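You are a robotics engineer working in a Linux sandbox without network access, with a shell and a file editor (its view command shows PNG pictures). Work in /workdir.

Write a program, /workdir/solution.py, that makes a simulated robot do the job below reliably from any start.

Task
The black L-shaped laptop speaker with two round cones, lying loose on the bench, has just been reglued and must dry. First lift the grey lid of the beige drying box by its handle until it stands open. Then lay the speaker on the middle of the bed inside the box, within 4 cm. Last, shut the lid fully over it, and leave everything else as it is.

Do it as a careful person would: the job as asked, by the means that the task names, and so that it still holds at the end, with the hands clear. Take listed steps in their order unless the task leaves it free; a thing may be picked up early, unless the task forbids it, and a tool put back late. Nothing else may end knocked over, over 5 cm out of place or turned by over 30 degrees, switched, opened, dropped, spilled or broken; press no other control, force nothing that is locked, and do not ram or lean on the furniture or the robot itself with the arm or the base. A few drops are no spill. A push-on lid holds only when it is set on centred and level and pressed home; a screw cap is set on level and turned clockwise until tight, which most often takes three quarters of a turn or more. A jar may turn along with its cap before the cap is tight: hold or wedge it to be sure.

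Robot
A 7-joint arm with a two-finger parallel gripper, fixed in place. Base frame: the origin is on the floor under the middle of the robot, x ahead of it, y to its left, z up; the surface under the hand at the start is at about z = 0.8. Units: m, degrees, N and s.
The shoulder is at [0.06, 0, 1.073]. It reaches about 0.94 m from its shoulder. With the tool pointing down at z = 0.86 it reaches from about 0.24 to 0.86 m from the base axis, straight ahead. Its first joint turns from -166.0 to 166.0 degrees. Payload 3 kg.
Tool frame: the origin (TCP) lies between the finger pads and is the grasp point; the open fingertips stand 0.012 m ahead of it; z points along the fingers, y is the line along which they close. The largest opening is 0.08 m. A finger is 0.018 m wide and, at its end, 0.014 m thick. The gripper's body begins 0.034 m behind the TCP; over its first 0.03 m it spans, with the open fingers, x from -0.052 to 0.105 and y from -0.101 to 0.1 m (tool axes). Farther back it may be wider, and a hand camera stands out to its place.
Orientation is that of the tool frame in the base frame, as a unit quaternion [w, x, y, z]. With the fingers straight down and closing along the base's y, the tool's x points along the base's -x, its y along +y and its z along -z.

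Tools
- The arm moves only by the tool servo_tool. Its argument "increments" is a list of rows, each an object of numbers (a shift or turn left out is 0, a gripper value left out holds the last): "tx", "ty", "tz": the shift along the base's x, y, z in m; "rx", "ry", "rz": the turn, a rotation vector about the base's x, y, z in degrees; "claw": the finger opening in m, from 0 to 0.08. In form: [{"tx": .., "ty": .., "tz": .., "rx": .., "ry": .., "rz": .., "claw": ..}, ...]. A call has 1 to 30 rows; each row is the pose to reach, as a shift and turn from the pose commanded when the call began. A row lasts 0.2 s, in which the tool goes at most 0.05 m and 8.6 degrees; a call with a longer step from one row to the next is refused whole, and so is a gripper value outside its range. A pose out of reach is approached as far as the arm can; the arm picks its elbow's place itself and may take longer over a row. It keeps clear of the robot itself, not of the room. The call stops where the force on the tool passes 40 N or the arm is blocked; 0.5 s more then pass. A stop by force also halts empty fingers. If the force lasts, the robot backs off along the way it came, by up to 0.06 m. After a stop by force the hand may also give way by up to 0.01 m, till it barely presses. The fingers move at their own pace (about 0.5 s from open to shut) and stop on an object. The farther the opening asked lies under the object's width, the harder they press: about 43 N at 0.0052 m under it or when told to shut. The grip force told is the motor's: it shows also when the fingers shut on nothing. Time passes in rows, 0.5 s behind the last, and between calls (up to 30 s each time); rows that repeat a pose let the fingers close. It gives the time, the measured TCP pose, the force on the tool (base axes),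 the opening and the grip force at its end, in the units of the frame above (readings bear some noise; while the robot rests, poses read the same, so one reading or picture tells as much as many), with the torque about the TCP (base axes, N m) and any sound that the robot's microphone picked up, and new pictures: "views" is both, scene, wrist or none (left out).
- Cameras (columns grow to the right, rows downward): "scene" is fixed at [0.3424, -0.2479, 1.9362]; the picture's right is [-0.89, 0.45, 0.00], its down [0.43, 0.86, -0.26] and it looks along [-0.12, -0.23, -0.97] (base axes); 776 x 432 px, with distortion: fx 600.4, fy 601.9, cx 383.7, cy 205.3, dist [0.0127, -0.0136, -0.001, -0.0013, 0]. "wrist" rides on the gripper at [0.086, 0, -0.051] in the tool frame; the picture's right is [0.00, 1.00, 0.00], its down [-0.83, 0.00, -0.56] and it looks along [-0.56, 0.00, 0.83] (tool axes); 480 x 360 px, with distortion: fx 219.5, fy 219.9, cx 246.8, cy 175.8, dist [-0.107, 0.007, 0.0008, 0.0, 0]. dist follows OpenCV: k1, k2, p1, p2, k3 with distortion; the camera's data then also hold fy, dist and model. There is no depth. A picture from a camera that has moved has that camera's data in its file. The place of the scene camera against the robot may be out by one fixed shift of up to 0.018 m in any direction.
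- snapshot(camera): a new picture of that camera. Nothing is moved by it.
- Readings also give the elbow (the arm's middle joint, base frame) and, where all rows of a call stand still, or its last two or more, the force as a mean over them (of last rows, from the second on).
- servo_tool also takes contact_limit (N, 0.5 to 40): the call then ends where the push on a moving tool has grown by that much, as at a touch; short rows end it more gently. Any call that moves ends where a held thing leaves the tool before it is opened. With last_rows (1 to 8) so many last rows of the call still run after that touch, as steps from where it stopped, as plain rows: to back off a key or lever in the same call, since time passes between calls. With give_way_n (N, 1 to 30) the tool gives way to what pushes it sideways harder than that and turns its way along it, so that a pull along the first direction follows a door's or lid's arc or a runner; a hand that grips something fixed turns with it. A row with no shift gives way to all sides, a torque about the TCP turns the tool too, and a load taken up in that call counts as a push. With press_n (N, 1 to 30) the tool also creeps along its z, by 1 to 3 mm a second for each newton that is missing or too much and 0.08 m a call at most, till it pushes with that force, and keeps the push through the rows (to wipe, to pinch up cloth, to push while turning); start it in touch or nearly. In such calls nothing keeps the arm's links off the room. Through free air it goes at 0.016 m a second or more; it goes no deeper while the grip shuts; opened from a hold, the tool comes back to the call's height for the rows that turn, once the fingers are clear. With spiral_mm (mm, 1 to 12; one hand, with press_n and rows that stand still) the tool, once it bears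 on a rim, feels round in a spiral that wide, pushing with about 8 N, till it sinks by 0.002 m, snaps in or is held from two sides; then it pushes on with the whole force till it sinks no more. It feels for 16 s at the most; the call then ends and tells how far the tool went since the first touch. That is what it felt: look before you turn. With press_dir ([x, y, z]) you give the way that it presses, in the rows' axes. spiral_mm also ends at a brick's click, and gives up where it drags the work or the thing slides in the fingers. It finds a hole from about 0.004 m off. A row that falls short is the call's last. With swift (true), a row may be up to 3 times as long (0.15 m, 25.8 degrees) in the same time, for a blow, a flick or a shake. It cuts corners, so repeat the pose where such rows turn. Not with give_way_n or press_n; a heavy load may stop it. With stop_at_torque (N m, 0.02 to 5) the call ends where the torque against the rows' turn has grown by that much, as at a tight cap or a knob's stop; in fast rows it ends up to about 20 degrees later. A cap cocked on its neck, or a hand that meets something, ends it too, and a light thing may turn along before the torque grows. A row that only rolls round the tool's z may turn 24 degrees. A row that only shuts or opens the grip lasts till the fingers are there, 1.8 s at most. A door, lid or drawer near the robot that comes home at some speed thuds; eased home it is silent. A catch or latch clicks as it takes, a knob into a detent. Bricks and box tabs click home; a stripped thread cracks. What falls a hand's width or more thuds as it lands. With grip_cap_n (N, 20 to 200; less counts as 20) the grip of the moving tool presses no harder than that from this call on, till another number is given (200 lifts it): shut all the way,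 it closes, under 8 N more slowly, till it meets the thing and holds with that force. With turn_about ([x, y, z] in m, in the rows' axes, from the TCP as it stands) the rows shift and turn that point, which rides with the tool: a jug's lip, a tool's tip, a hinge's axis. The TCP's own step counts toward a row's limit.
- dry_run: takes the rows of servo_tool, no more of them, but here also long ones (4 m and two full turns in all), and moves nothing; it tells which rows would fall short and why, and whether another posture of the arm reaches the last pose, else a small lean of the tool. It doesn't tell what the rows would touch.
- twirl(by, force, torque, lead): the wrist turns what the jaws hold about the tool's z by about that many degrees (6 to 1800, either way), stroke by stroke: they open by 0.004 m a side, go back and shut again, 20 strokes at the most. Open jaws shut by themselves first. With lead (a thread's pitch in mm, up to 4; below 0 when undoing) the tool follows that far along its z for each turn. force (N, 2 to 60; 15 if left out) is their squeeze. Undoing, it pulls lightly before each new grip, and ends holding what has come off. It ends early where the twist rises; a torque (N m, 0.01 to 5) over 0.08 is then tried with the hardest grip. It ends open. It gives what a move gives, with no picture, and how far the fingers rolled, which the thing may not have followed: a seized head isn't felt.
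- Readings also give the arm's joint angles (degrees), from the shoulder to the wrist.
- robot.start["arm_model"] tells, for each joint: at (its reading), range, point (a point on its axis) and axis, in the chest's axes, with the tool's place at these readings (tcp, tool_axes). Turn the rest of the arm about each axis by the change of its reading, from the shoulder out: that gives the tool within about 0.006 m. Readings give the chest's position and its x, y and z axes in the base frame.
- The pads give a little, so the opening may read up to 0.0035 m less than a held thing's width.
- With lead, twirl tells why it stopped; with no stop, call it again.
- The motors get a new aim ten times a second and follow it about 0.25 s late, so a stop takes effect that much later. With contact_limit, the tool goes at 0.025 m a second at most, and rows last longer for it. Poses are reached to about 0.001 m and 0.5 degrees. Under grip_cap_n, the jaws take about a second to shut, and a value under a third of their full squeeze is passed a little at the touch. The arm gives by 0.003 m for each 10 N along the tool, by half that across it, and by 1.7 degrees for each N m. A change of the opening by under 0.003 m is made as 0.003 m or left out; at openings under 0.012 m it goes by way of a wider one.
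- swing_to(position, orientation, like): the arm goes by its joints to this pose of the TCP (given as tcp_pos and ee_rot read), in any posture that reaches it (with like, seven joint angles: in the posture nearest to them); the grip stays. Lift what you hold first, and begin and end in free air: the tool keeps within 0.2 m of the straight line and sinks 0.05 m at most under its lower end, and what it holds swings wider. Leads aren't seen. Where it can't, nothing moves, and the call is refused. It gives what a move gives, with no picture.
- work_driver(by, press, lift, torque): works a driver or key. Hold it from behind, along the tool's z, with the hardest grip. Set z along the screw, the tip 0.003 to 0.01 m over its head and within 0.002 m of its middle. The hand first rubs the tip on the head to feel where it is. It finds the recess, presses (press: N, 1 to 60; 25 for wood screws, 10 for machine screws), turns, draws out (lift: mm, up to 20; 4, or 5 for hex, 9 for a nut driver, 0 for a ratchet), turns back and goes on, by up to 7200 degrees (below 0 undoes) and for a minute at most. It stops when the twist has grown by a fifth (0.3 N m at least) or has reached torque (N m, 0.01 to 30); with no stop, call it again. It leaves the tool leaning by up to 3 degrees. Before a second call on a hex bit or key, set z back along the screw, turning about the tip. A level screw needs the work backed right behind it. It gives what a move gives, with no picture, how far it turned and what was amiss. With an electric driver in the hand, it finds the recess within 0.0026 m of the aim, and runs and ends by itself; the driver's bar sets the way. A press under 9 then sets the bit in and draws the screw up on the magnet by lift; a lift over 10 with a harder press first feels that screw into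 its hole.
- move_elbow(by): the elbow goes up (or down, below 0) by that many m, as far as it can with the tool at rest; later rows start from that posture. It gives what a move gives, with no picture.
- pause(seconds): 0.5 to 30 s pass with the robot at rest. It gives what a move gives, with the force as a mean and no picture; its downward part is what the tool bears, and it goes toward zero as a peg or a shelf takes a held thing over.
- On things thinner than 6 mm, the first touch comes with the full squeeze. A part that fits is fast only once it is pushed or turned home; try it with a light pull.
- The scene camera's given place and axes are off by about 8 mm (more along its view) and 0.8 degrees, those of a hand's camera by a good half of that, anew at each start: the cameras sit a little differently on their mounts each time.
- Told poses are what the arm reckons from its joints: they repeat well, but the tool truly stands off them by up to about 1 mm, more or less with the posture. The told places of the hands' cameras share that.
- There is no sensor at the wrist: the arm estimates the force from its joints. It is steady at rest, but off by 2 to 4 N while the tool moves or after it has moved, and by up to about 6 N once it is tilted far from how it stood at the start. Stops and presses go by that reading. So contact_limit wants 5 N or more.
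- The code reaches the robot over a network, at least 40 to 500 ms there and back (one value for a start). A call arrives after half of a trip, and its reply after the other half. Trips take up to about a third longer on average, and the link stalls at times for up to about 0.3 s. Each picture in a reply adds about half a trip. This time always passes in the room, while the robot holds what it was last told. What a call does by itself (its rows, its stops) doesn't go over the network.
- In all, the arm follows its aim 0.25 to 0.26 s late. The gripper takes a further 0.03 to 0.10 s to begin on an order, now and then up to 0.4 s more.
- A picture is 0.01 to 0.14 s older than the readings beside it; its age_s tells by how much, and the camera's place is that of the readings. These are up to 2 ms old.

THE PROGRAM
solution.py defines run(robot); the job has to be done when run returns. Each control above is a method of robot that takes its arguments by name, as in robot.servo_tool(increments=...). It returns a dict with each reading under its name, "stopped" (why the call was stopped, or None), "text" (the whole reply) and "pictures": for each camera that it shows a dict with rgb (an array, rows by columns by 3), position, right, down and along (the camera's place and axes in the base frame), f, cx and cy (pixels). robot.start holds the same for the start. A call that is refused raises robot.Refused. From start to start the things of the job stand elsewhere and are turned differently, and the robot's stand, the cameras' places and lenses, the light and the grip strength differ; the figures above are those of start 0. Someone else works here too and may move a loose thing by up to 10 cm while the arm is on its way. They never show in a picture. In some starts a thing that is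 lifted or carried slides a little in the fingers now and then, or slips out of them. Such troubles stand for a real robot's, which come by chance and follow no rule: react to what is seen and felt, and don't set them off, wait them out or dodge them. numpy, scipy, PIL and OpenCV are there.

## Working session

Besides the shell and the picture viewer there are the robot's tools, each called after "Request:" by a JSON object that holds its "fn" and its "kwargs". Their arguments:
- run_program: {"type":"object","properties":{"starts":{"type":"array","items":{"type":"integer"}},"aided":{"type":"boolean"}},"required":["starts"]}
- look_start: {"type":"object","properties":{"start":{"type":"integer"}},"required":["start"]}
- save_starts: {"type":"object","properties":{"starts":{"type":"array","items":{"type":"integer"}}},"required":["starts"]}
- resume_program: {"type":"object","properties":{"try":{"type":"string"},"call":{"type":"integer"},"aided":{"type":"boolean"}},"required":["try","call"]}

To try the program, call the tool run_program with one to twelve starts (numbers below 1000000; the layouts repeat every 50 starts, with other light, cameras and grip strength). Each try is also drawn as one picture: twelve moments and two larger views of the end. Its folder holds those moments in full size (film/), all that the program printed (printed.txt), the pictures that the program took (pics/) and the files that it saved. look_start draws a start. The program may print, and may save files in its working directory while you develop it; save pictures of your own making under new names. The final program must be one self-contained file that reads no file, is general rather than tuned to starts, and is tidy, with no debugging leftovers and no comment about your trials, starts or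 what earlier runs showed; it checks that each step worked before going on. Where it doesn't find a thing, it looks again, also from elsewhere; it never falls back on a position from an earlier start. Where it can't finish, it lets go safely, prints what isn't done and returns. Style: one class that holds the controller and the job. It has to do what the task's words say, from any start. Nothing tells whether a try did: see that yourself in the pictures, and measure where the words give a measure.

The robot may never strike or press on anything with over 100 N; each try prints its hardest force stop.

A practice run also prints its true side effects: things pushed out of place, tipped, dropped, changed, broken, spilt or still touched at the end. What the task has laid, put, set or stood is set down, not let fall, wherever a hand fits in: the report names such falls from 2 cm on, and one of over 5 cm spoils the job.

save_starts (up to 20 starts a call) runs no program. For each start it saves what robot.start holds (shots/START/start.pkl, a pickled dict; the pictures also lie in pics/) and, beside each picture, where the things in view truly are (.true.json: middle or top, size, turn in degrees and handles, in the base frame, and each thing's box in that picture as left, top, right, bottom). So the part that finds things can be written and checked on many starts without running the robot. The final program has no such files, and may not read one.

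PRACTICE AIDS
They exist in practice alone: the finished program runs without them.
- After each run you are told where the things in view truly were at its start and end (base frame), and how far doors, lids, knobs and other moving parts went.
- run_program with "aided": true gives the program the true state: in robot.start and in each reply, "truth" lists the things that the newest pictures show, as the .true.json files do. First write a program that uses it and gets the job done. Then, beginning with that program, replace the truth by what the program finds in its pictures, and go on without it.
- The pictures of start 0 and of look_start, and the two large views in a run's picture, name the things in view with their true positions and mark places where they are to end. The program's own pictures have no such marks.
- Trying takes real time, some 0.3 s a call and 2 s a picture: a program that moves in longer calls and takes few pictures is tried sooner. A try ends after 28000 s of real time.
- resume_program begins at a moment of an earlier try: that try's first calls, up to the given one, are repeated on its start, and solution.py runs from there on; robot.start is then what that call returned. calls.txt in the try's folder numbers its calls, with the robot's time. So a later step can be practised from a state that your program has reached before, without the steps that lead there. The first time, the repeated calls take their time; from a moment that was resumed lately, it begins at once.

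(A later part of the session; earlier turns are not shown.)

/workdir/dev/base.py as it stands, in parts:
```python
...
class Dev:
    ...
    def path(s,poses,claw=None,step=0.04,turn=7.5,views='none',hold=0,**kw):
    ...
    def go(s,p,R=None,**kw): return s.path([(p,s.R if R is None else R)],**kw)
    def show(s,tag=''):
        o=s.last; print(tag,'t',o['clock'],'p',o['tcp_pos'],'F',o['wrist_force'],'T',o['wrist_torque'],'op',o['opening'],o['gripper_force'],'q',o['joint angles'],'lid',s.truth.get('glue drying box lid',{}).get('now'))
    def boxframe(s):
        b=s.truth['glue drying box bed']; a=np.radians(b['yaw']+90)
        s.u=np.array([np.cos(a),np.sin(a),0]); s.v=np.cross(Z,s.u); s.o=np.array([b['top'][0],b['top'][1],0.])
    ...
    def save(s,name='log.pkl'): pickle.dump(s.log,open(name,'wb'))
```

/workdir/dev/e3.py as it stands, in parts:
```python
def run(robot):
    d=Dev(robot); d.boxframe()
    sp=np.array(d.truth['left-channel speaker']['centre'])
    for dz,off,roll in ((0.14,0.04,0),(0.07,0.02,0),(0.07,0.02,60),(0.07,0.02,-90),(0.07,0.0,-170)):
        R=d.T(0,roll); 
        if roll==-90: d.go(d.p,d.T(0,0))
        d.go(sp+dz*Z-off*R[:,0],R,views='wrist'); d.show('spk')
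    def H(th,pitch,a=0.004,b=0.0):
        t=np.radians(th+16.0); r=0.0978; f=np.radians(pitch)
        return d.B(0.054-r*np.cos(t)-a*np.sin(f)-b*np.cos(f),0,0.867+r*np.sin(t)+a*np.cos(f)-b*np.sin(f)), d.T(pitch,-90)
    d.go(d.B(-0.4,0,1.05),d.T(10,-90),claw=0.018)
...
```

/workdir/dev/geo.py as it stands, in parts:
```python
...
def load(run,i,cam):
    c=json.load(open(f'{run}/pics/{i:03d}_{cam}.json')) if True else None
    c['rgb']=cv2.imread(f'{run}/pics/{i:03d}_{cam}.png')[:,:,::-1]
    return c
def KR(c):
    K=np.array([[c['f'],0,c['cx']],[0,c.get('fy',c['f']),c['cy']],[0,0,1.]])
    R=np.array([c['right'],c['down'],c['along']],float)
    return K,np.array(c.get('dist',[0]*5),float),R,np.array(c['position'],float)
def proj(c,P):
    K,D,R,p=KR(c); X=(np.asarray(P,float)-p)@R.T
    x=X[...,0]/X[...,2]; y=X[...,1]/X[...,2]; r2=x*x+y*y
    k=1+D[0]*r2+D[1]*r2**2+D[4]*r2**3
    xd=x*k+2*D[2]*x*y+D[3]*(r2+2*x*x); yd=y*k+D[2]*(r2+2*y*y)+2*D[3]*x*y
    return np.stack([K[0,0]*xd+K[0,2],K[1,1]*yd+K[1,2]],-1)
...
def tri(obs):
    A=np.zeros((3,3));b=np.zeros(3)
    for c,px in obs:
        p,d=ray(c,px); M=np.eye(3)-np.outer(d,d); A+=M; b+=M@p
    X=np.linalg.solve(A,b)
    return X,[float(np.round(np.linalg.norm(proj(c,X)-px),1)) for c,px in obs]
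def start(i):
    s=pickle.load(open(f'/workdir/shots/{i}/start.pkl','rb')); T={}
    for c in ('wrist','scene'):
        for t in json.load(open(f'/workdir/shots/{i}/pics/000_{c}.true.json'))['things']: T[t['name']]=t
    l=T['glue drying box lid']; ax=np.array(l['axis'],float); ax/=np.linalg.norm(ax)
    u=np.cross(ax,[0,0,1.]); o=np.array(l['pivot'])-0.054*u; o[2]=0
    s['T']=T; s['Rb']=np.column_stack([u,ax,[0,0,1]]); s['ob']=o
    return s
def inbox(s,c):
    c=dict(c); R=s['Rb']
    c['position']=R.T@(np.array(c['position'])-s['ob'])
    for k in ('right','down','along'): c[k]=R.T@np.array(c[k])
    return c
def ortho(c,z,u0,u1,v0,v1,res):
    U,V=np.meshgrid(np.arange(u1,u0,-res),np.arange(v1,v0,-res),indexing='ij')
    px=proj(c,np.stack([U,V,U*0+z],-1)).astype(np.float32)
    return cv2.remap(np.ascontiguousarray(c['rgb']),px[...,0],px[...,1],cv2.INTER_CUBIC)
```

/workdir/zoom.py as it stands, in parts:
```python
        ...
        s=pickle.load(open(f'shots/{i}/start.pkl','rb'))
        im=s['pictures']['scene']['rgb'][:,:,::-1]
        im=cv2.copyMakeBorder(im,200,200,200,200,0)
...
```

View /workdir/view/a.png

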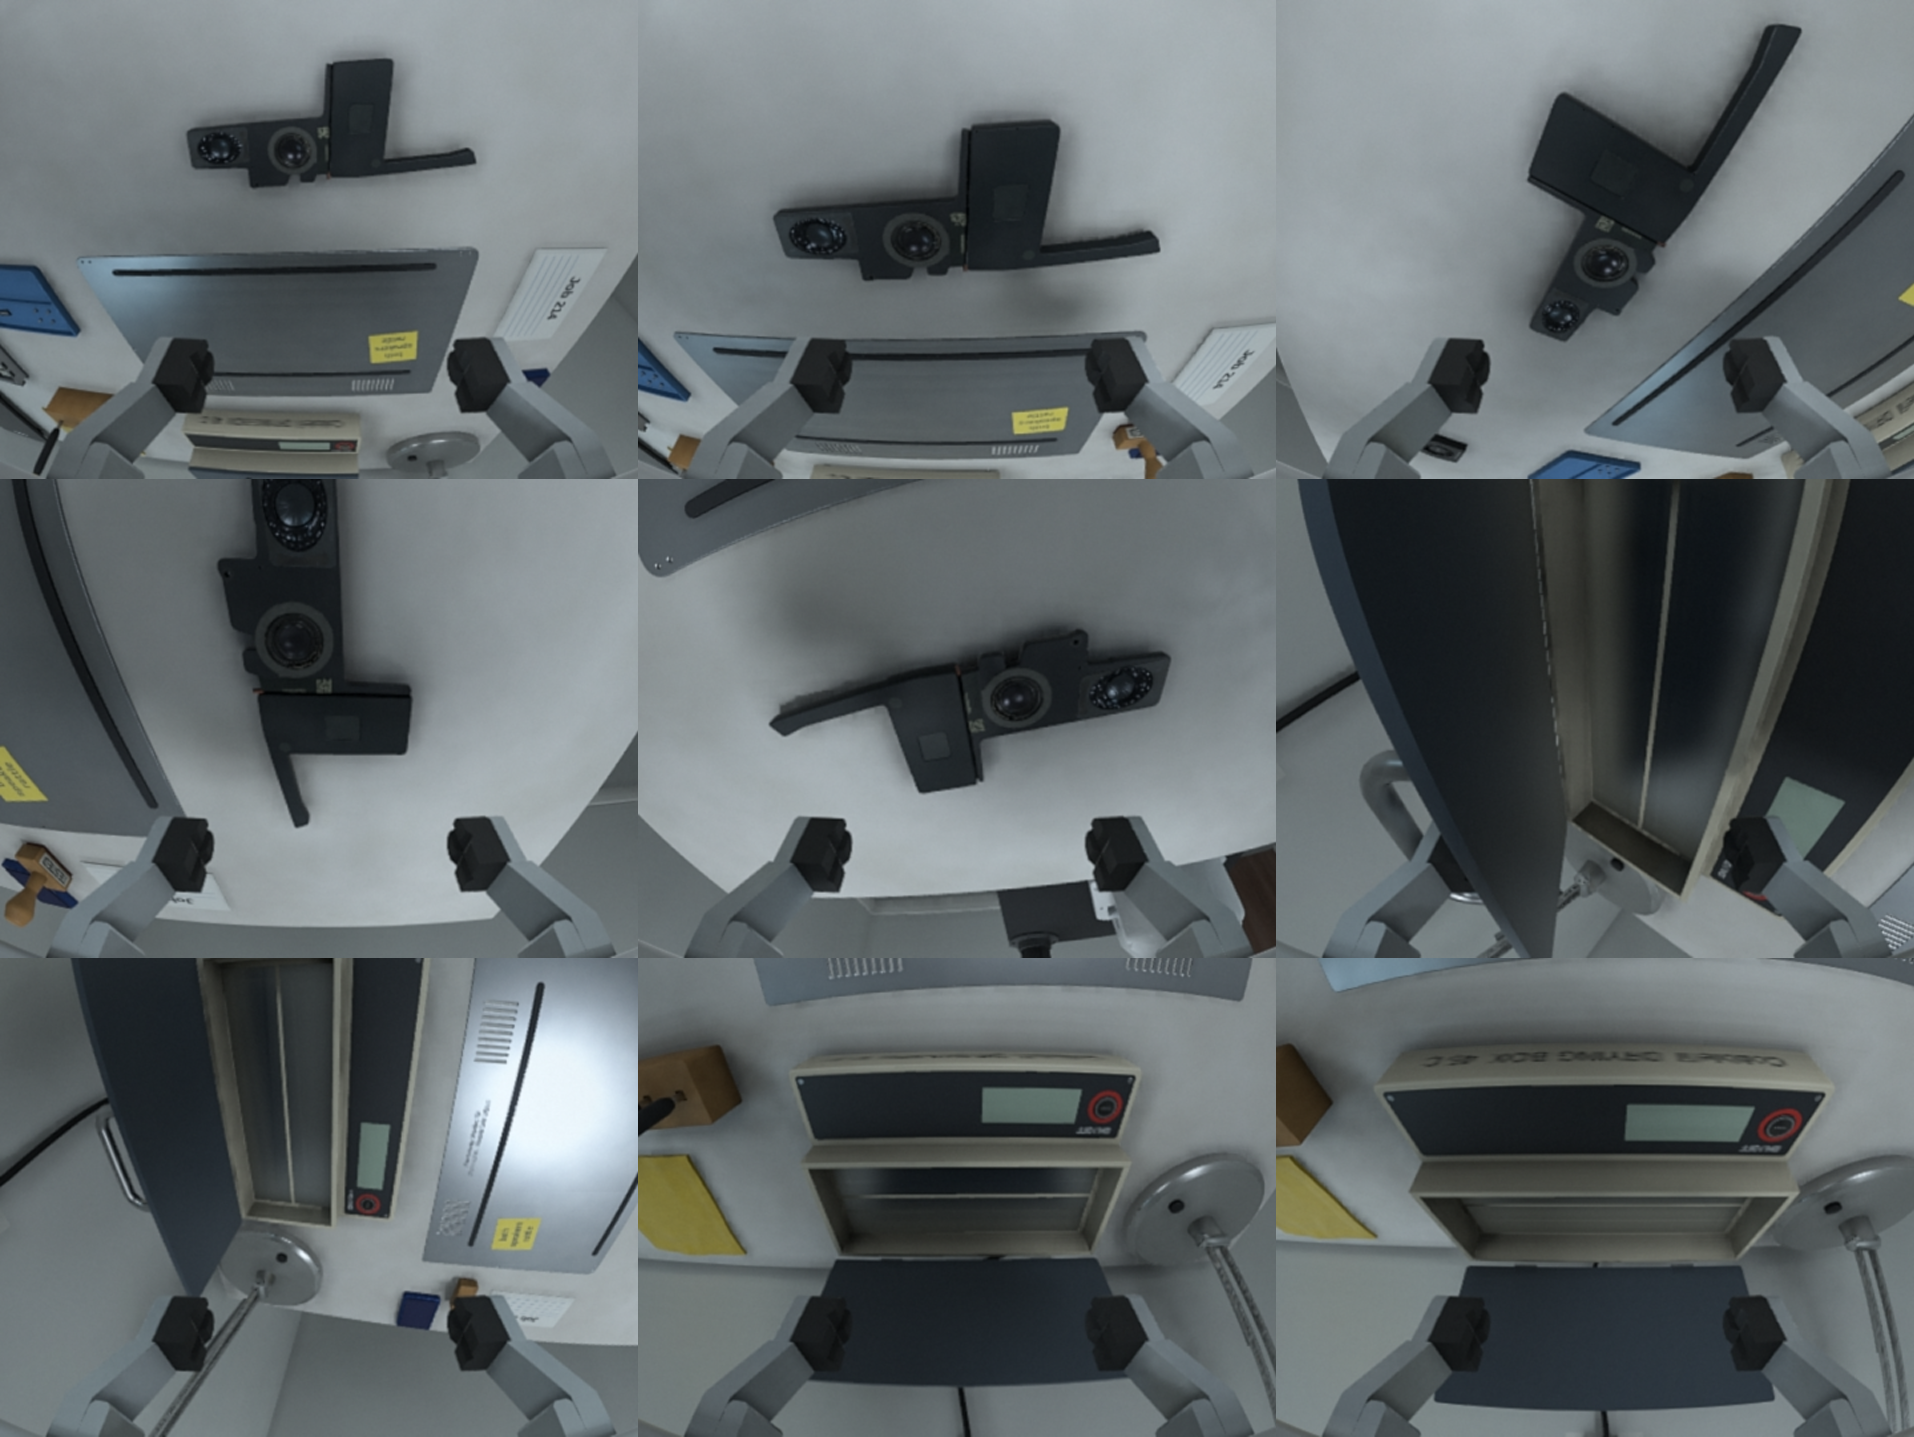

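```bash
cd /workdir; python3 - <<'E'
import sys; sys.path.insert(0,'dev')
from geo import *
log=pickle.load(open('runs/005_start19/log.pkl','rb'))
V=[o['pictures']['wrist'] for o in log if 'wrist' in o.get('pictures',{})]
s=start(19)
def grid(im,u1,v1,res,step=0.01):
    im=np.ascontiguousarray(np.clip((im[:,:,::-1]/255.)**0.6*280,0,255).astype(np.uint8))
    for u in np.arange(-0.2,0.2,step):
        y=int(round((u1-u)/res)); cv2.line(im,(0,y),(8,y),(0,0,255),1); cv2.putText(im,f'{u*1000:.0f}',(10,y+4),0,0.35,(0,0,255))
        x=int(round((v1-u)/res)); cv2.line(im,(x,0),(x,8),(0,0,255),1); cv2.putText(im,f'{u*1000:.0f}',(x-10,20),0,0.3,(0,0,255))
    return im
a=grid(ortho(inbox(s,V[-5]),0.835,-0.13,0.07,-0.14,0.14,0.0003),0.07,0.14,0.0003)
b=grid(ortho(inbox(s,V[-5]),0.862,-0.13,0.07,-0.14,0.14,0.0003),0.07,0.14,0.0003)
sp=s['T']['left-channel speaker']; t=np.radians(sp['yaw'])
f={'Rb':np.array([[np.cos(t+np.pi/2),-np.sin(t+np.pi/2),0],[np.sin(t+np.pi/2),np.cos(t+np.pi/2),0],[0,0,1]]),'ob':np.array(sp['centre'])*[1,1,0]}
c=[grid(ortho(inbox(f,V[k]),0.808,-0.055,0.055,-0.112,0.112,0.00024),0.055,0.112,0.00024) for k in (2,5)]
top=np.hstack([a,b]); bot=np.hstack(c); w=min(top.shape[1],bot.shape[1])
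cv2.imwrite('view/a.png',np.vstack([top[:,:w],bot[:,:w]]))
E
```

```text
(no output)
```

View /workdir/view/a.png

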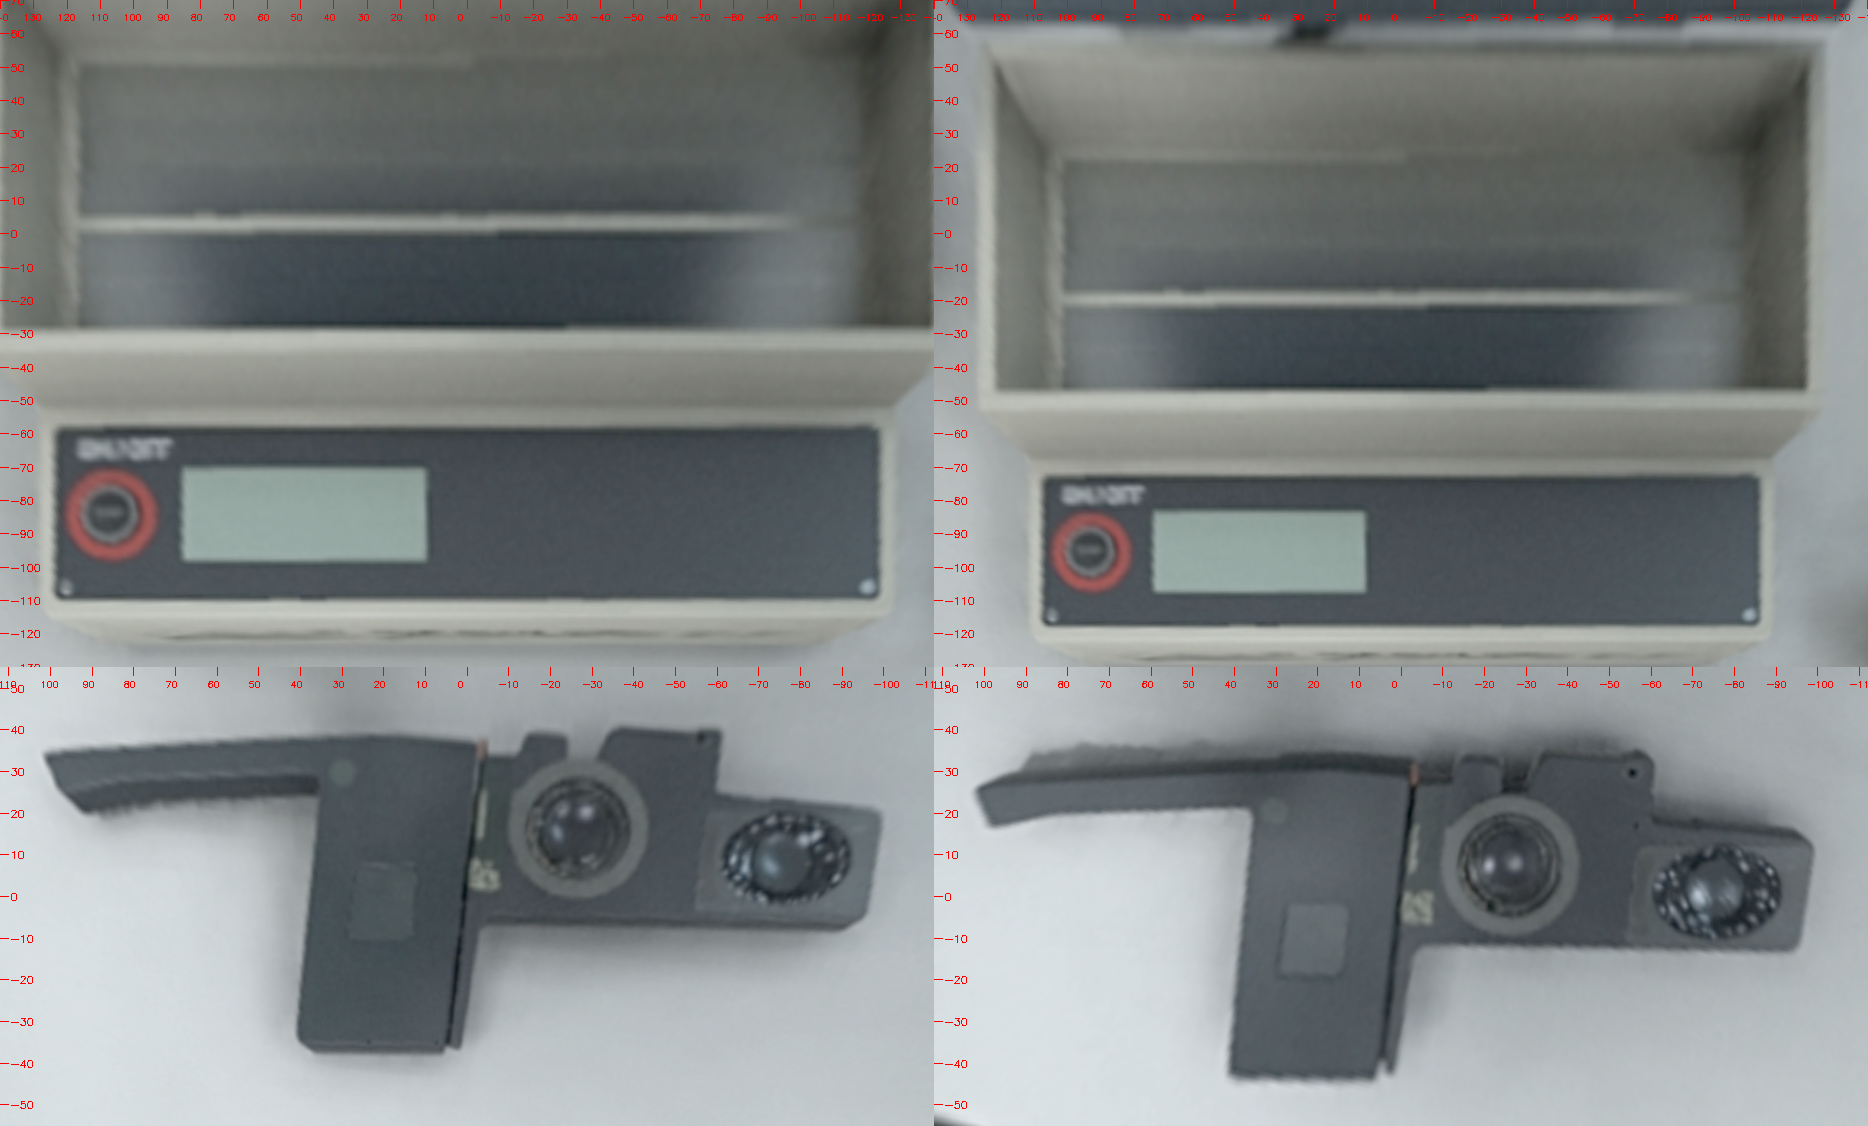

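```bash
cd /workdir; cat > dev/fitbox.py <<'E'
import sys; sys.path.insert(0,'/workdir/dev')
from geo import *
from scipy.optimize import least_squares
from scipy.spatial.transform import Rotation as Rot
from scipy.ndimage import map_coordinates, gaussian_filter
def corrected(c,d):
    c=dict(c); R=np.array([c['right'],c['down'],c['along']],float)
    U,_,Vt=np.linalg.svd(R); R=U@Vt
    c['position']=np.array(c['position'])+R.T@d[:3]
    R=Rot.from_rotvec(d[3:]).as_matrix()@R
    c['right'],c['down'],c['along']=R; return c
def seg(a,b,n,trim=0.1):
    a=np.array(a,float);b=np.array(b,float); t=np.linspace(trim,1-trim,n)[:,None]
    return a+(b-a)*t, np.tile((b-a)/np.linalg.norm(b-a),(n,1))
def rect(u0,u1,v0,v1,z,nu,nv,dark):
    out=[]
    for a,b,n,o in (((u0,v0),(u0,v1),nv,(-1,0,0)),((u1,v0),(u1,v1),nv,(1,0,0)),((u0,v0),(u1,v0),nu,(0,-1,0)),((u0,v1),(u1,v1),nu,(0,1,0))):
        P,T=seg((*a,z),(*b,z),n); out.append((P,T,np.tile(np.array(o,float)*(1 if dark else -1),(n,1))))
    return out
def measure(c,P,T,N,w):
    g=c['g']; p=proj(c,P); t=proj(c,P+1e-4*T)-p; t/=np.linalg.norm(t,axis=1)[:,None]
    n=np.stack([-t[:,1],t[:,0]],1); n*=np.sign(np.sum(n*(proj(c,P+1e-4*N)-p),1))[:,None]
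    s=np.arange(-w-1,w+1.01,0.25)
    Q=p[:,None,None]+n[:,None,None]*s[None,:,None,None]+t[:,None,None]*np.array([-1.5,0,1.5])[None,None,:,None]
    I=map_coordinates(g,[Q[...,1],Q[...,0]],order=1,mode='nearest').mean(2)
    G=I[:,4:]-I[:,:-4]; s=s[2:-2]; G=gaussian_filter(G,(0,1.5))
    k=np.clip(G.argmax(1),1,len(s)-2); i=np.arange(len(k))
    a,b,cc=G[i,k-1],G[i,k],G[i,k+1]; off=s[k]+0.25*np.clip((a-cc)/(2*(a-2*b+cc)-1e-9),-1,1)
    K,D,R,pos=KR(c); X=(P-pos)@R.T
    ok=(b>5)&(p[:,0]>6)&(p[:,0]<474)&(p[:,1]>6)&(p[:,1]<245)&(X[:,2]>0.02)&(np.hypot(X[:,0],X[:,1])/X[:,2]<1.7)&(np.abs(off)<w-0.2)
    return p+n*off[:,None],n,ok
names=dict(pu0=-.110,pu1=-.059,pv=.120,pv0=-.120,pz=.8345,lu0=-.099,lu1=-.071,lv0=.012,lv1=.083,lz=.8345,lidf=-.055,lidb=.052,lidv=.125,lidt=.8685,lidl=.863,ru0=-.050,ru1=.05,rv=.12,rz=.862)
def model(m,c,th):
    E=rect(m['pu0'],m['pu1'],m['pv0'],m['pv'],m['pz'],5,20,True)+rect(m['lu0'],m['lu1'],m['lv0'],m['lv1'],m['lz'],4,8,False)
    piv=np.array([.054,0,.867]); Rl=Rot.from_rotvec([0,np.radians(th),0]).as_matrix()
    cam=Rl.T@(c['position']-piv)+piv
    sides=(((m['lidf'],-m['lidv']),(m['lidf'],m['lidv']),20,(-1,0,0)),((m['lidb'],-m['lidv']),(m['lidb'],m['lidv']),12,(1,0,0)),((m['lidf'],-m['lidv']),(m['lidb'],-m['lidv']),10,(0,-1,0)),((m['lidf'],m['lidv']),(m['lidb'],m['lidv']),10,(0,1,0)))
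    for k,(a,b,n,o) in enumerate(sides):
        if k==1 and th>5: continue
        o=np.array(o,float); face=(cam[:2]-np.array(a))@o[:2]>0; above=cam[2]>.866
        z=m['lidl'] if face==above else m['lidt']
        P,T=seg((*a,z),(*b,z),n); E.append(((P-piv)@Rl.T+piv,T@Rl.T,np.tile(Rl@o,(n,1))))
    if th>80:
        for a,b,n,o in (((m['ru0'],-m['rv']),(m['ru0'],m['rv']),20,(-1,0,0)),((m['ru0'],-m['rv']),(m['ru1'],-m['rv']),8,(0,-1,0)),((m['ru0'],m['rv']),(m['ru1'],m['rv']),8,(0,1,0))):
            P,T=seg((*a,m['rz']),(*b,m['rz']),n); E.append((P,T,np.tile(np.array(o,float),(n,1))))
    return [np.vstack(x) for x in zip(*E)]
def views(run,st,maxn=99):
    s=start(st); out=[]
    for o in pickle.load(open(run+'/log.pkl','rb'))[1:maxn]:
        if 'wrist' not in o.get('pictures',{}): continue
        lid=[t for t in o['truth'] if t['name']=='glue drying box lid']
        if not lid: continue
        c=inbox(s,o['pictures']['wrist']); 
        if c['position'][0]<-0.32 or c['position'][2]<0.93: continue
        c['g']=c['rgb'].astype(np.float32).mean(2); out.append((c,lid[0]['now']))
    return out
if __name__=='__main__':
    sets=[views('runs/003_start9',9),views('runs/005_start19',19),views('runs/004_start9',9,14)]
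    sets=[sets[0]+sets[2],sets[1]]
    print([len(x) for x in sets])
    keys=list(names); x0=np.r_[[names[k] for k in keys],np.zeros(6*len(sets))]; x=x0.copy(); nk=len(keys)
    for it,w in enumerate((9,7,5,3,2,2,2)):
        m=dict(zip(keys,x)); obs=[]
        for k,S in enumerate(sets):
            for c,th in S:
                cc=corrected(c,x[nk+6*k:nk+6*k+6]); obs.append((k,c,th,*measure(cc,*model(m,cc,th),w)))
        def res(x):
            m=dict(zip(keys,x)); r=[]
            for k,c,th,q,n,ok in obs:
                cc=corrected(c,x[nk+6*k:nk+6*k+6]); r.append(np.sum((proj(cc,model(m,cc,th)[0])-q)*n,1)[ok])
            return np.r_[np.concatenate(r),(x-x0)[:nk]/(0.0002 if it<2 else 0.01),x[nk:]/0.05]
        sol=least_squares(res,x,loss='cauchy',f_scale=max(0.3,w/6),x_scale=0.001,max_nfev=12); x=sol.x
        print(w,len(sol.fun),np.median(np.abs(sol.fun)))
    print({k:round(float(v),4) for k,v in zip(keys,x)}); print(x[nk:].reshape(-1,6))
    np.save('dev/he.npy',x[nk:].reshape(-1,6))
E
time python3 dev/fitbox.py
```

```text
[20, 19]
9 2121 0.2269223095931076
7 2373 0.23589288470618974
5 2337 0.2160975782253472
3 2320 0.20185516384904423
2 2277 0.19084567639180333
2 2268 0.18871817148425413
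2 2265 0.18820862222634435
{'pu0': -0.11, 'pu1': -0.0594, 'pv': 0.1199, 'pv0': -0.1194, 'pz': 0.8356, 'lu0': -0.0984, 'lu1': -0.072, 'lv0': 0.0119, 'lv1': 0.0825, 'lz': 0.8362, 'lidf': -0.0541, 'lidb': 0.0528, 'lidv': 0.1226, 'lidt': 0.8664, 'lidl': 0.8619, 'ru0': -0.0494, 'ru1': 0.05, 'rv': 0.118, 'rz': 0.8615}
[[ 0.0044 -0.0023 -0.0029  0.0125  0.0011 -0.0142]
 [-0.0004 -0.0024  0.0065 -0.0001 -0.0011 -0.001 ]]
real	0m25.408s
user	0m31.500s
sys	0m0.180s
```

```bash
cd /workdir; cat > dev/fitspk.py <<'E'
import sys; sys.path.insert(0,'/workdir/dev')
from fitbox import *
log=pickle.load(open('runs/005_start19/log.pkl','rb'))
V=[o['pictures']['wrist'] for o in log if 'wrist' in o.get('pictures',{})][1:6]
s=start(19); he=np.load('dev/he.npy')[1]
sp=s['T']['left-channel speaker']; t=np.radians(sp['yaw'])
f={'Rb':np.array([[np.cos(t+np.pi/2),-np.sin(t+np.pi/2),0],[np.sin(t+np.pi/2),np.cos(t+np.pi/2),0],[0,0,1]]),'ob':np.array(sp['centre'])*[1,1,0]}
C=[corrected(inbox(f,c),he) for c in V]
for c in C: c['g']=c['rgb'].astype(np.float32).mean(2)
# outline, mm: (u, v, top height of the edge that starts here)
poly=np.array([(-37,39,10),(-37,1,9),(-8.5,-2.5,7),(-8.5,-92,7),(17,-94,7),(20,-57,7),(35,-57,7),(35,-34,7),(30,-30,7),(33.5,-22,7),(33.5,-14,7),(30,-12,7),(30,-3,9),(32.5,-2,10),(34,24,10),(30,94,10),(22,90,10),(25,75,10),(25,34,10)],float)/1000
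def model(poly,c):
    E=[]
    for k in range(len(poly)):
        a=poly[k];b=poly[(k+1)%len(poly)]; d=b[:2]-a[:2]; L=np.linalg.norm(d)
        o=np.array([d[1],-d[0],0])/L*SG
        z=.8 if (c['position'][:2]-a[:2])@o[:2]>0 else .8+a[2]
        P,T=seg((*a[:2],z),(*b[:2],z),NS[k],0.15); E.append((P,T,np.tile(o,(NS[k],1))))
    return [np.vstack(x) for x in zip(*E)]
SG=np.sign(np.sum(poly[:,0]*np.roll(poly[:,1],-1)-poly[:,1]*np.roll(poly[:,0],-1)))
NS=[max(2,int(np.linalg.norm(poly[k,:2]-poly[(k+1)%len(poly),:2])/0.003)) for k in range(len(poly))]
x0=poly.ravel().copy(); x=x0.copy()
for w in (6,4,3,2,2):
    obs=[(c,*measure(c,*model(x.reshape(-1,3),c),w)) for c in C]
    def res(x): return np.r_[np.concatenate([np.sum((proj(c,model(x.reshape(-1,3),c)[0])-q)*n,1)[ok] for c,q,n,ok in obs]),(x-x0)/0.004]
    sol=least_squares(res,x,loss='cauchy',f_scale=max(0.4,w/6),x_scale=0.001,max_nfev=12); x=sol.x; print(w,np.median(np.abs(sol.fun)))
poly=x.reshape(-1,3); print((poly*1000).round(1).tolist())
ims=[]
for c in C[1:]:
    im=np.ascontiguousarray(np.clip((ortho(c,0.808,-0.055,0.055,-0.112,0.112,0.00024)[:,:,::-1]/255.)**0.6*280,0,255).astype(np.uint8))
    P=model(poly,c)[0]; p=c['position']; P=p+(P-p)*((0.808-p[2])/(P[:,2]-p[2]))[:,None]
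    for q in P: cv2.circle(im,(int(round((0.112-q[1])/0.00024)),int(round((0.055-q[0])/0.00024))),2,(0,0,255),-1)
    ims.append(im)
cv2.imwrite('view/a.png',np.vstack([np.hstack(ims[:2]),np.hstack(ims[2:])]))
E
time python3 dev/fitspk.py
```

```text
6 0.4042237896714051
4 0.3385162068438615
3 0.2866093658683043
2 0.2570778074065629
2 0.2235137852913019
[[-35.7, 38.6, 10.5], [-36.0, 1.1, 8.1], [-5.1, -3.6, 11.3], [-6.9, -88.4, 10.8], [15.8, -92.1, 10.8], [19.3, -55.0, 9.9], [31.7, -56.4, 14.0], [32.7, -34.6, 11.0], [33.6, -30.9, 9.9], [32.5, -22.0, 11.6], [31.6, -12.0, 8.0], [30.8, -11.7, 7.5], [29.9, -3.3, 12.3], [31.3, -1.5, 10.1], [32.6, 12.3, 11.4], [28.3, 94.4, 9.6], [21.1, 91.5, 14.2], [24.8, 73.2, 13.8], [26.4, 32.0, 10.0]]
real	0m5.795s
user	0m9.269s
sys	0m0.116s
```

View /workdir/view/a.png

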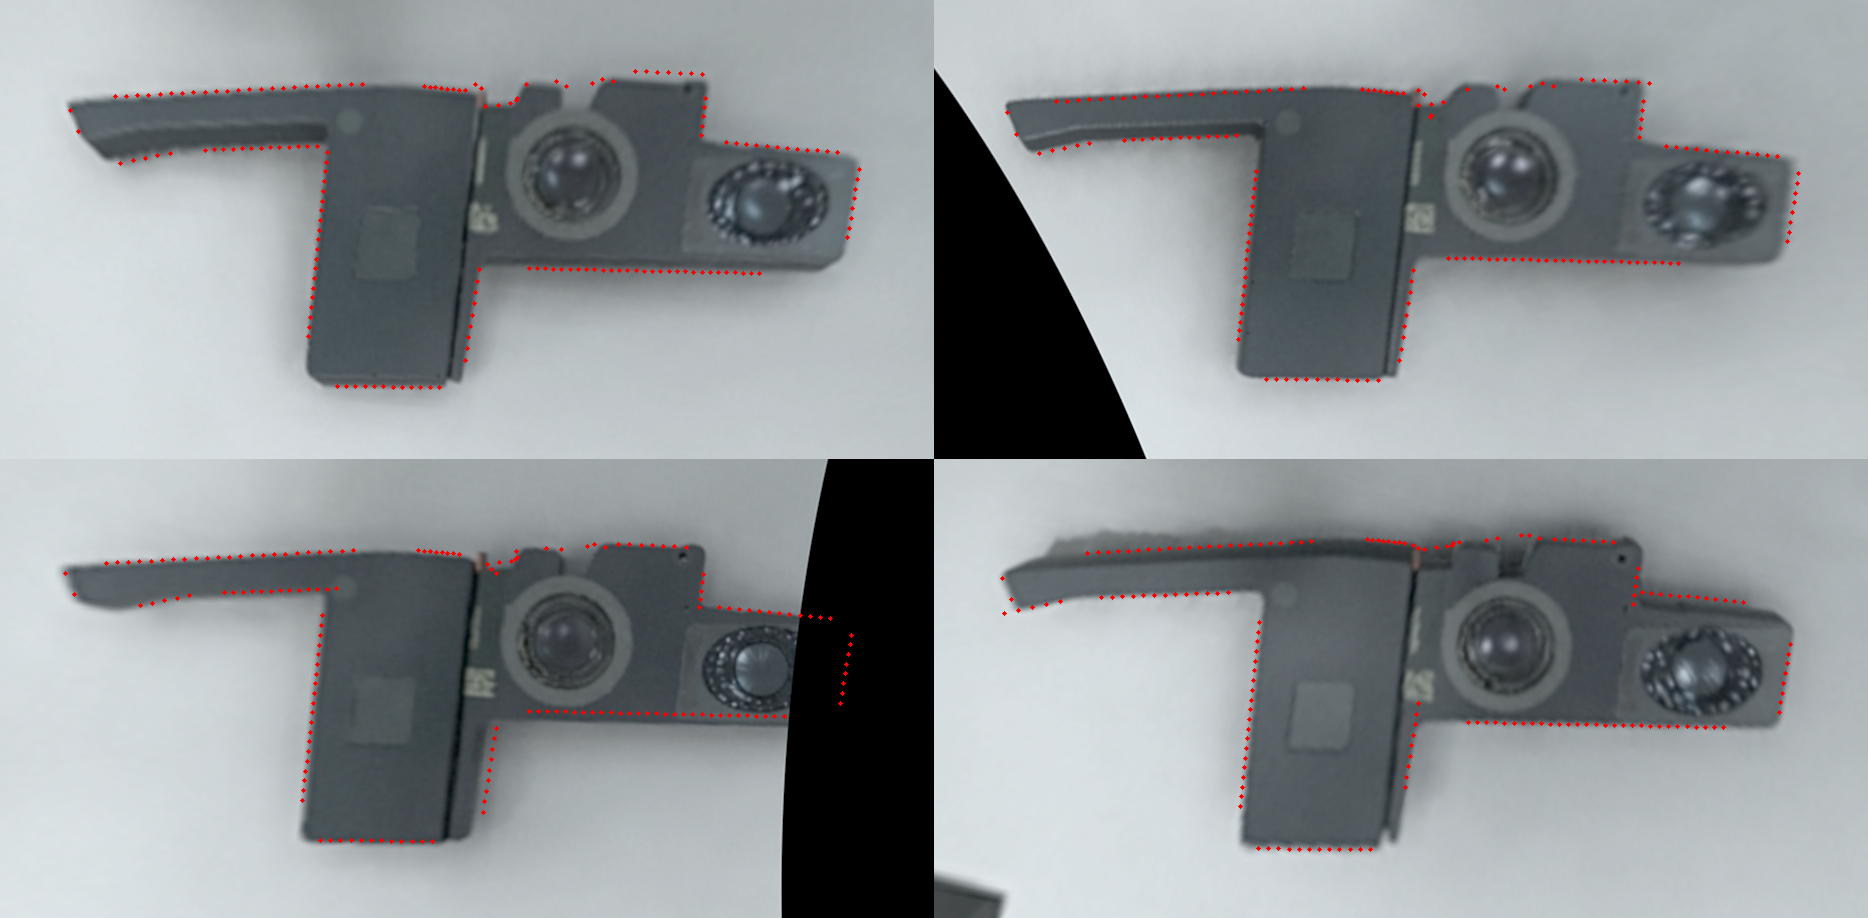

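```bash
cd /workdir; cat > dev/kin.py <<'E'
import sys; sys.path.insert(0,'/workdir/dev')
from geo import *
from scipy.spatial.transform import Rotation as Rot
S0=pickle.load(open('/workdir/shots/0/start.pkl','rb')); M=S0['arm_model']
CH=np.array([0,0,1.073])
def frames(q):
    T=np.eye(4); out=[]
    for k in range(7):
        a=np.array(M['axis'][k]);a/=np.linalg.norm(a); p=np.array(M['point'][k])+CH
        R=Rot.from_rotvec(a*np.radians(q[k]-M['at'][k])).as_matrix()
        D=np.eye(4);D[:3,:3]=R;D[:3,3]=p-R@p
        T=T@D; out.append((T[:3,:3]@p+T[:3,3],T[:3,:3]@a))
    return out,T[:3,:3]@(np.array(M['tcp'])+CH)+T[:3,3],T[:3,:3]@np.array(M['tool_axes']).T
def slack(p,R,sh):
    d=p-sh; a=d@R[:,2]; return 0.7194-np.hypot(a-0.2071,np.sqrt(d@d-a*a)-0.088)
def rot(axis,deg): 
    a=np.array(axis,float); return Rot.from_rotvec(a/np.linalg.norm(a)*np.radians(deg)).as_matrix()
def T(pitch,roll=0,yaw=0,beta=0):
    return rot([0,0,1],yaw)@rot([0,1,0],-pitch)@np.diag([-1.,1,-1])@rot([0,0,1],roll)@rot([0,1,0],beta)
E
python3 - <<'E'
import sys; sys.path.insert(0,'/workdir/dev')
from kin import *
def C(i): s=start(i); return inbox(s,s['pictures']['scene'])
print('rim',tri([(C(7),(242,136)),(C(23),(237,129)),(C(22),(281,62)),(C(4),(514,46)),(C(39),(262,130)),(C(6),(250,362)),(C(0),(163,317))]))
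print('cap',tri([(C(7),(225,101)),(C(23),(219,111)),(C(4),(541,18)),(C(39),(244,96)),(C(6),(188,342)),(C(0),(112,297))]))
print(frames([4.9, 34.4, -0.6, 98.7, -55.5, 3.7, -121.5])[1:])
print(T(40,-90),T(40,-90,beta=10)[:,2])
def H(th,pitch,a,b,beta,v=0):
    t=np.radians(th+16.0); R=T(pitch,-90,0,beta); R0=T(pitch,-90)
    n=np.array([np.cos(np.radians(pitch)),0,np.sin(np.radians(pitch))])
    return np.array([0.054-0.0978*np.cos(t),v,0.867+0.0978*np.sin(t)])-a*R[:,2]-b*n,R
for sh in [(-.82,-.02),(-.82,-.12),(-.82,-.22),(-.82,-.32),(-.838,.223),(-.838,-.078),(-.838,-.278),(-.88,-.01),(-.88,-.11)]:
    sh=np.array([*sh,1.073]); az=np.degrees(np.arctan2(-sh[1],-sh[0])); out=[]
    for bf in (0,1):
        be=-az*bf
        g=max(t for t in range(0,100) if slack(*H(t,92-t,0.004,0,be),sh)>0.006)
        h=max(t for t in range(45,101) if slack(*H(t,106-t,0.004,0.06,be),sh)>0.006)
        out.append((g,h))
    pl=min(f for f in range(0,45) if slack(np.array([-0.022-0.012*np.sin(np.radians(f)),0.019,0.851]),T(f,0,-3.5),sh)>0.008)
    def pull(t,f):
        e=np.array([0.054-0.108*np.cos(np.radians(t)),np.clip(sh[1],-0.09,0.09),0.867+0.108*np.sin(np.radians(t))]); R=T(f,-90,0,-az)
        n=np.array([np.cos(np.radians(f)),0,np.sin(np.radians(f))])
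        return e-0.002*R[:,2]-0.036*n,R
    pu=max((t,f) for t in range(60,101) for f in range(20,56,5) if slack(*pull(t,f),sh)>0.005)
    print(sh[:2],'grip,hook',out,'place pitch',pl,'pull',pu)
E
```

```text
rim (array([-0.1655,  0.2704,  1.1317]), [3.9, 6.8, 3.6, 8.4, 4.4, 11.0, 4.8])
cap (array([-0.1385,  0.2652,  1.2423]), [1.7, 11.4, 10.8, 1.4, 14.6, 5.2])
(array([0.8202, 0.1195, 0.9704]), array([[ 0.7082,  0.0015,  0.706 ],
       [ 0.0053, -1.    , -0.0032],
       [ 0.706 ,  0.006 , -0.7082]]))
[[-0.     -0.766   0.6428]
 [-1.      0.      0.    ]
 [-0.     -0.6428 -0.766 ]] [ 0.633  -0.1736 -0.7544]
[-0.82 -0.02] grip,hook [(70, 92), (70, 92)] place pitch 0 pull (100, 55)
[-0.82 -0.12] grip,hook [(69, 90), (69, 91)] place pitch 3 pull (100, 55)
[-0.82 -0.22] grip,hook [(64, 85), (66, 88)] place pitch 10 pull (100, 55)
[-0.82 -0.32] grip,hook [(55, 77), (60, 81)] place pitch 23 pull (100, 55)
[-0.838  0.223] grip,hook [(60, 81), (61, 83)] place pitch 12 pull (100, 55)
[-0.838 -0.078] grip,hook [(66, 87), (66, 87)] place pitch 7 pull (100, 55)
[-0.838 -0.278] grip,hook [(55, 76), (58, 80)] place pitch 23 pull (100, 55)
[-0.88 -0.01] grip,hook [(57, 78), (57, 78)] place pitch 18 pull (99, 55)
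[-0.88 -0.11] grip,hook [(55, 76), (55, 77)] place pitch 21 pull (99, 55)
```

```bash
cd /workdir; cat > dev/e4.py <<'E'
def run(robot):
    d=Dev(robot); d.boxframe()
    d.go([0.40,0,1.0],d.T(0)); d.show()
    def rows(poses):
        out=[]
        for p,R in poses:
            rv=np.degrees(Rot.from_matrix(R@d.R.T).as_rotvec())
            out.append(dict(zip(('tx','ty','tz','rx','ry','rz'),map(float,[*(p-d.p),*rv]))))
        return out
    texts={}
    for r in (0.23,0.26,0.3,0.35):
        for tilt in (0,10,22):
            line=''
            for j in range(-255,166,15):
                g=np.array([0.06+r,0,0.815]); R=d.T(tilt,0,-j)
                poses=[(d.p+(g+0.08*Z-d.p)*k/4,d.T(tilt*k/4,0,-j*k/4)) for k in range(1,5)]+[(g,R)]
                n0=len(poses)
                e=np.array([0.5,0,0.86])
                poses+=[(g+0.04*Z,R)]+[(g+0.04*Z+(e-g-0.04*Z)*k/4,d.T(tilt,0,-j*(1-k/4))) for k in range(1,5)]
                try: o=robot.dry_run(increments=rows(poses))
                except robot.Refused as ex: line+='R'; texts[(r,tilt,j)]=str(ex); continue
                t=o['text']; texts[(r,tilt,j)]=t
                w=o.get('would fall short')
                line+='.' if not w or 'row' not in str(w) else str(w).split('row ')[1][0]
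            print(r,tilt,line)
    json.dump({str(k):v for k,v in texts.items()},open('texts.json','w'),indent=0)
    print({k:v for k,v in o.items() if k!='truth'})
E
cat dev/base.py dev/e4.py > solution.py
```

```text
(no output)
```

Request:
{"fn": "run_program", "kwargs": {"starts": [10], "aided": true}}

```text
start 10: the program ran to its end; ended at 93 s after 349 calls; force stops 0; side effects: none; picture: runs/006_start10/film.png
truly, at the start (base frame, m): glue drying box lid middle [0.878, 0.02, 0.866], turned to -0.0 degrees (shut 0.0, open 100.0); left-channel speaker middle [0.271, -0.147, 0.805], turned -78.0 degrees; glue drying box bed top [0.88, 0.02, 0.836], turned -90.0 degrees; right-hand laptop fan middle [0.37, -0.271, 0.804], turned -90.0 degrees; right-hand fan wheel middle [0.37, -0.27, 0.804], turned to -0.0 degrees (shut 0.0, open 360.0); screw tray middle [0.55, -0.255, 0.804], turned -90.0 degrees; battery link middle [0.574, -0.289, 0.804], turned -82.0 degrees; bottom cover middle [0.601, 0.05, 0.802], turned -88.0 degrees; star driver middle [0.775, -0.195, 0.872], turned -90.0 degrees; five point driver middle [0.775, -0.231, 0.872], turned -90.0 degrees; cross driver middle [0.776, -0.267, 0.872], turned -90.0 degrees
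truly, at the end (base frame, m): glue drying box lid middle [0.878, 0.02, 0.866], turned to -0.0 degrees (shut 0.0, open 100.0); left-channel speaker middle [0.271, -0.147, 0.805], turned -78.0 degrees; glue drying box bed top [0.88, 0.02, 0.836], turned -90.0 degrees; bottom cover middle [0.601, 0.05, 0.802], turned -88.0 degrees; right-hand laptop fan middle [0.37, -0.271, 0.804], turned -90.0 degrees; right-hand fan wheel middle [0.37, -0.27, 0.804], turned to -0.0 degrees (shut 0.0, open 360.0); fault note middle [0.61, 0.17, 0.802], turned -82.0 degrees; screw tray middle [0.55, -0.255, 0.804], turned -90.0 degrees; battery link middle [0.574, -0.289, 0.804], turned -82.0 degrees; index card middle [0.54, 0.315, 0.801], turned 0.0 degrees; rubber stamp middle [0.645, 0.285, 0.833], turned -90.0 degrees; star driver middle [0.775, -0.195, 0.872], turned -90.0 degrees; glue drying box power key middle [0.795, 0.123, 0.836], slid to -0.0 (shut 0.0, open 0.002)
truly, parts that move: glue drying box lid turns from 0 (shut) to 100 (open) degrees: -0 at the start, -0 to -0 on the way, -0 at the end; right-hand fan wheel turns from 0 (shut) to 360 (open) degrees: -0 at the start, -0 to -0 on the way, -0 at the end; glue drying box power key slides from 0 (shut) to 2 (open) mm: -0 at the start, -0 to -0 on the way, -0 at the end
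 t 1.7 p [0.4001, 0.0002, 1.0] F [0.0, 0.3, 0.1] T [-0.19, 0.11, 0.06] op 0.08 0.1 q [-8.1, -32.4, 8.6, 161.1, 5.8, 51.3, -4.4] lid -0.0
0.23 0 43344444444444444444444444444
0.23 10 4444445..544333333333333445..
0.23 22 44444......3333333333333333..
0.26 0 .....45......................
0.26 10 ............444444444444.....
0.26 22 44444.......4333333333333....
0.3 0 .............................
0.3 10 .............................
0.3 22 ..............4443434........
0.35 0 .............................
0.35 10 .............................
0.35 22 .............................
{'stopped': None, 'text': 'every row is in reach', 'every row is in reach': '', 'pictures': {}}
```

```bash
cd /workdir; python3 - <<'E'
import json
t=json.load(open('runs/006_start10/texts.json'))
for k in ['(0.23, 0, -90)','(0.23, 0, -240)','(0.23, 0, 0)','(0.23, 10, -255)','(0.23, 10, 0)','(0.26, 0, -180)','(0.26, 0, -165)','(0.26, 10, -75)','(0.26, 10, 0)','(0.26, 22, -255)','(0.26, 22, 0)','(0.3, 22, 0)','(0.3, 22, -45)']: print(k,t[k])
E
```

```text
(0.23, 0, -90) would fall short: row 4, 5, 6, 7 (row 4: joint 2, 4 at its end (1 is at the shoulder); short by 0.03 m and 17.0 degrees; another posture of the arm reaches the last pose)
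(0.23, 0, -240) would fall short: row 3, 4, 5, 6, 7, 8 (row 3: the arm would meet the robot's body; short by 0.008 m and 13.0 degrees; another posture of the arm reaches the last pose)
(0.23, 0, 0) would fall short: row 4, 5, 6, 7 (row 4: joint 2, 4 at its end (1 is at the shoulder); short by 0.03 m and 0.0 degrees; another posture of the arm reaches the last pose)
(0.23, 10, -255) would fall short: row 4, 5, 6, 7 (row 4: joint 2, 4 at its end (1 is at the shoulder); short by 0.01 m and 16.0 degrees; another posture of the arm reaches the last pose)
(0.23, 10, 0) would fall short: row 3, 4, 5, 6, 7 (row 3: joint 2, 4 at its end (1 is at the shoulder); short by 0.019 m and 1.0 degrees; another posture of the arm reaches the last pose)
(0.26, 0, -180) would fall short: row 4, 5, 6, 7 (row 4: joint 4, 7 at its end (1 is at the shoulder); short by 0.011 m and 14.0 degrees; another posture of the arm reaches the last pose)
(0.26, 0, -165) would fall short: row 5, 6 (row 5: joint 4, 7 at its end (1 is at the shoulder); short by 0.072 m and 2.0 degrees; another posture of the arm reaches the last pose)
(0.26, 10, -75) would fall short: row 4, 5, 6 (row 4: joint 2, 4 at its end (1 is at the shoulder); short by 0.006 m and 3.0 degrees; another posture of the arm reaches the last pose)
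(0.26, 10, 0) would fall short: row 4, 5, 6 (row 4: joint 2, 4 at its end (1 is at the shoulder); short by 0.033 m and 3.0 degrees; another posture of the arm reaches the last pose)
(0.26, 22, -255) would fall short: row 4, 5 (row 4: the arm would meet the robot's body; short by 0.003 m and 5.0 degrees; another posture of the arm reaches the last pose)
(0.26, 22, 0) would fall short: row 3, 4, 5, 6, 7 (row 3: joint 2, 4 at its end (1 is at the shoulder); short by 0.024 m and 4.0 degrees; another posture of the arm reaches the last pose)
(0.3, 22, 0) would fall short: row 3, 4, 5, 6 (row 3: joint 4 at its end (1 is at the shoulder); short by 0.003 m and 1.0 degrees; another posture of the arm reaches the last pose)
(0.3, 22, -45) would fall short: row 4 (row 4: joint 4 at its end (1 is at the shoulder); short by 0.01 m and 4.0 degrees; another posture of the arm reaches the last pose)
```

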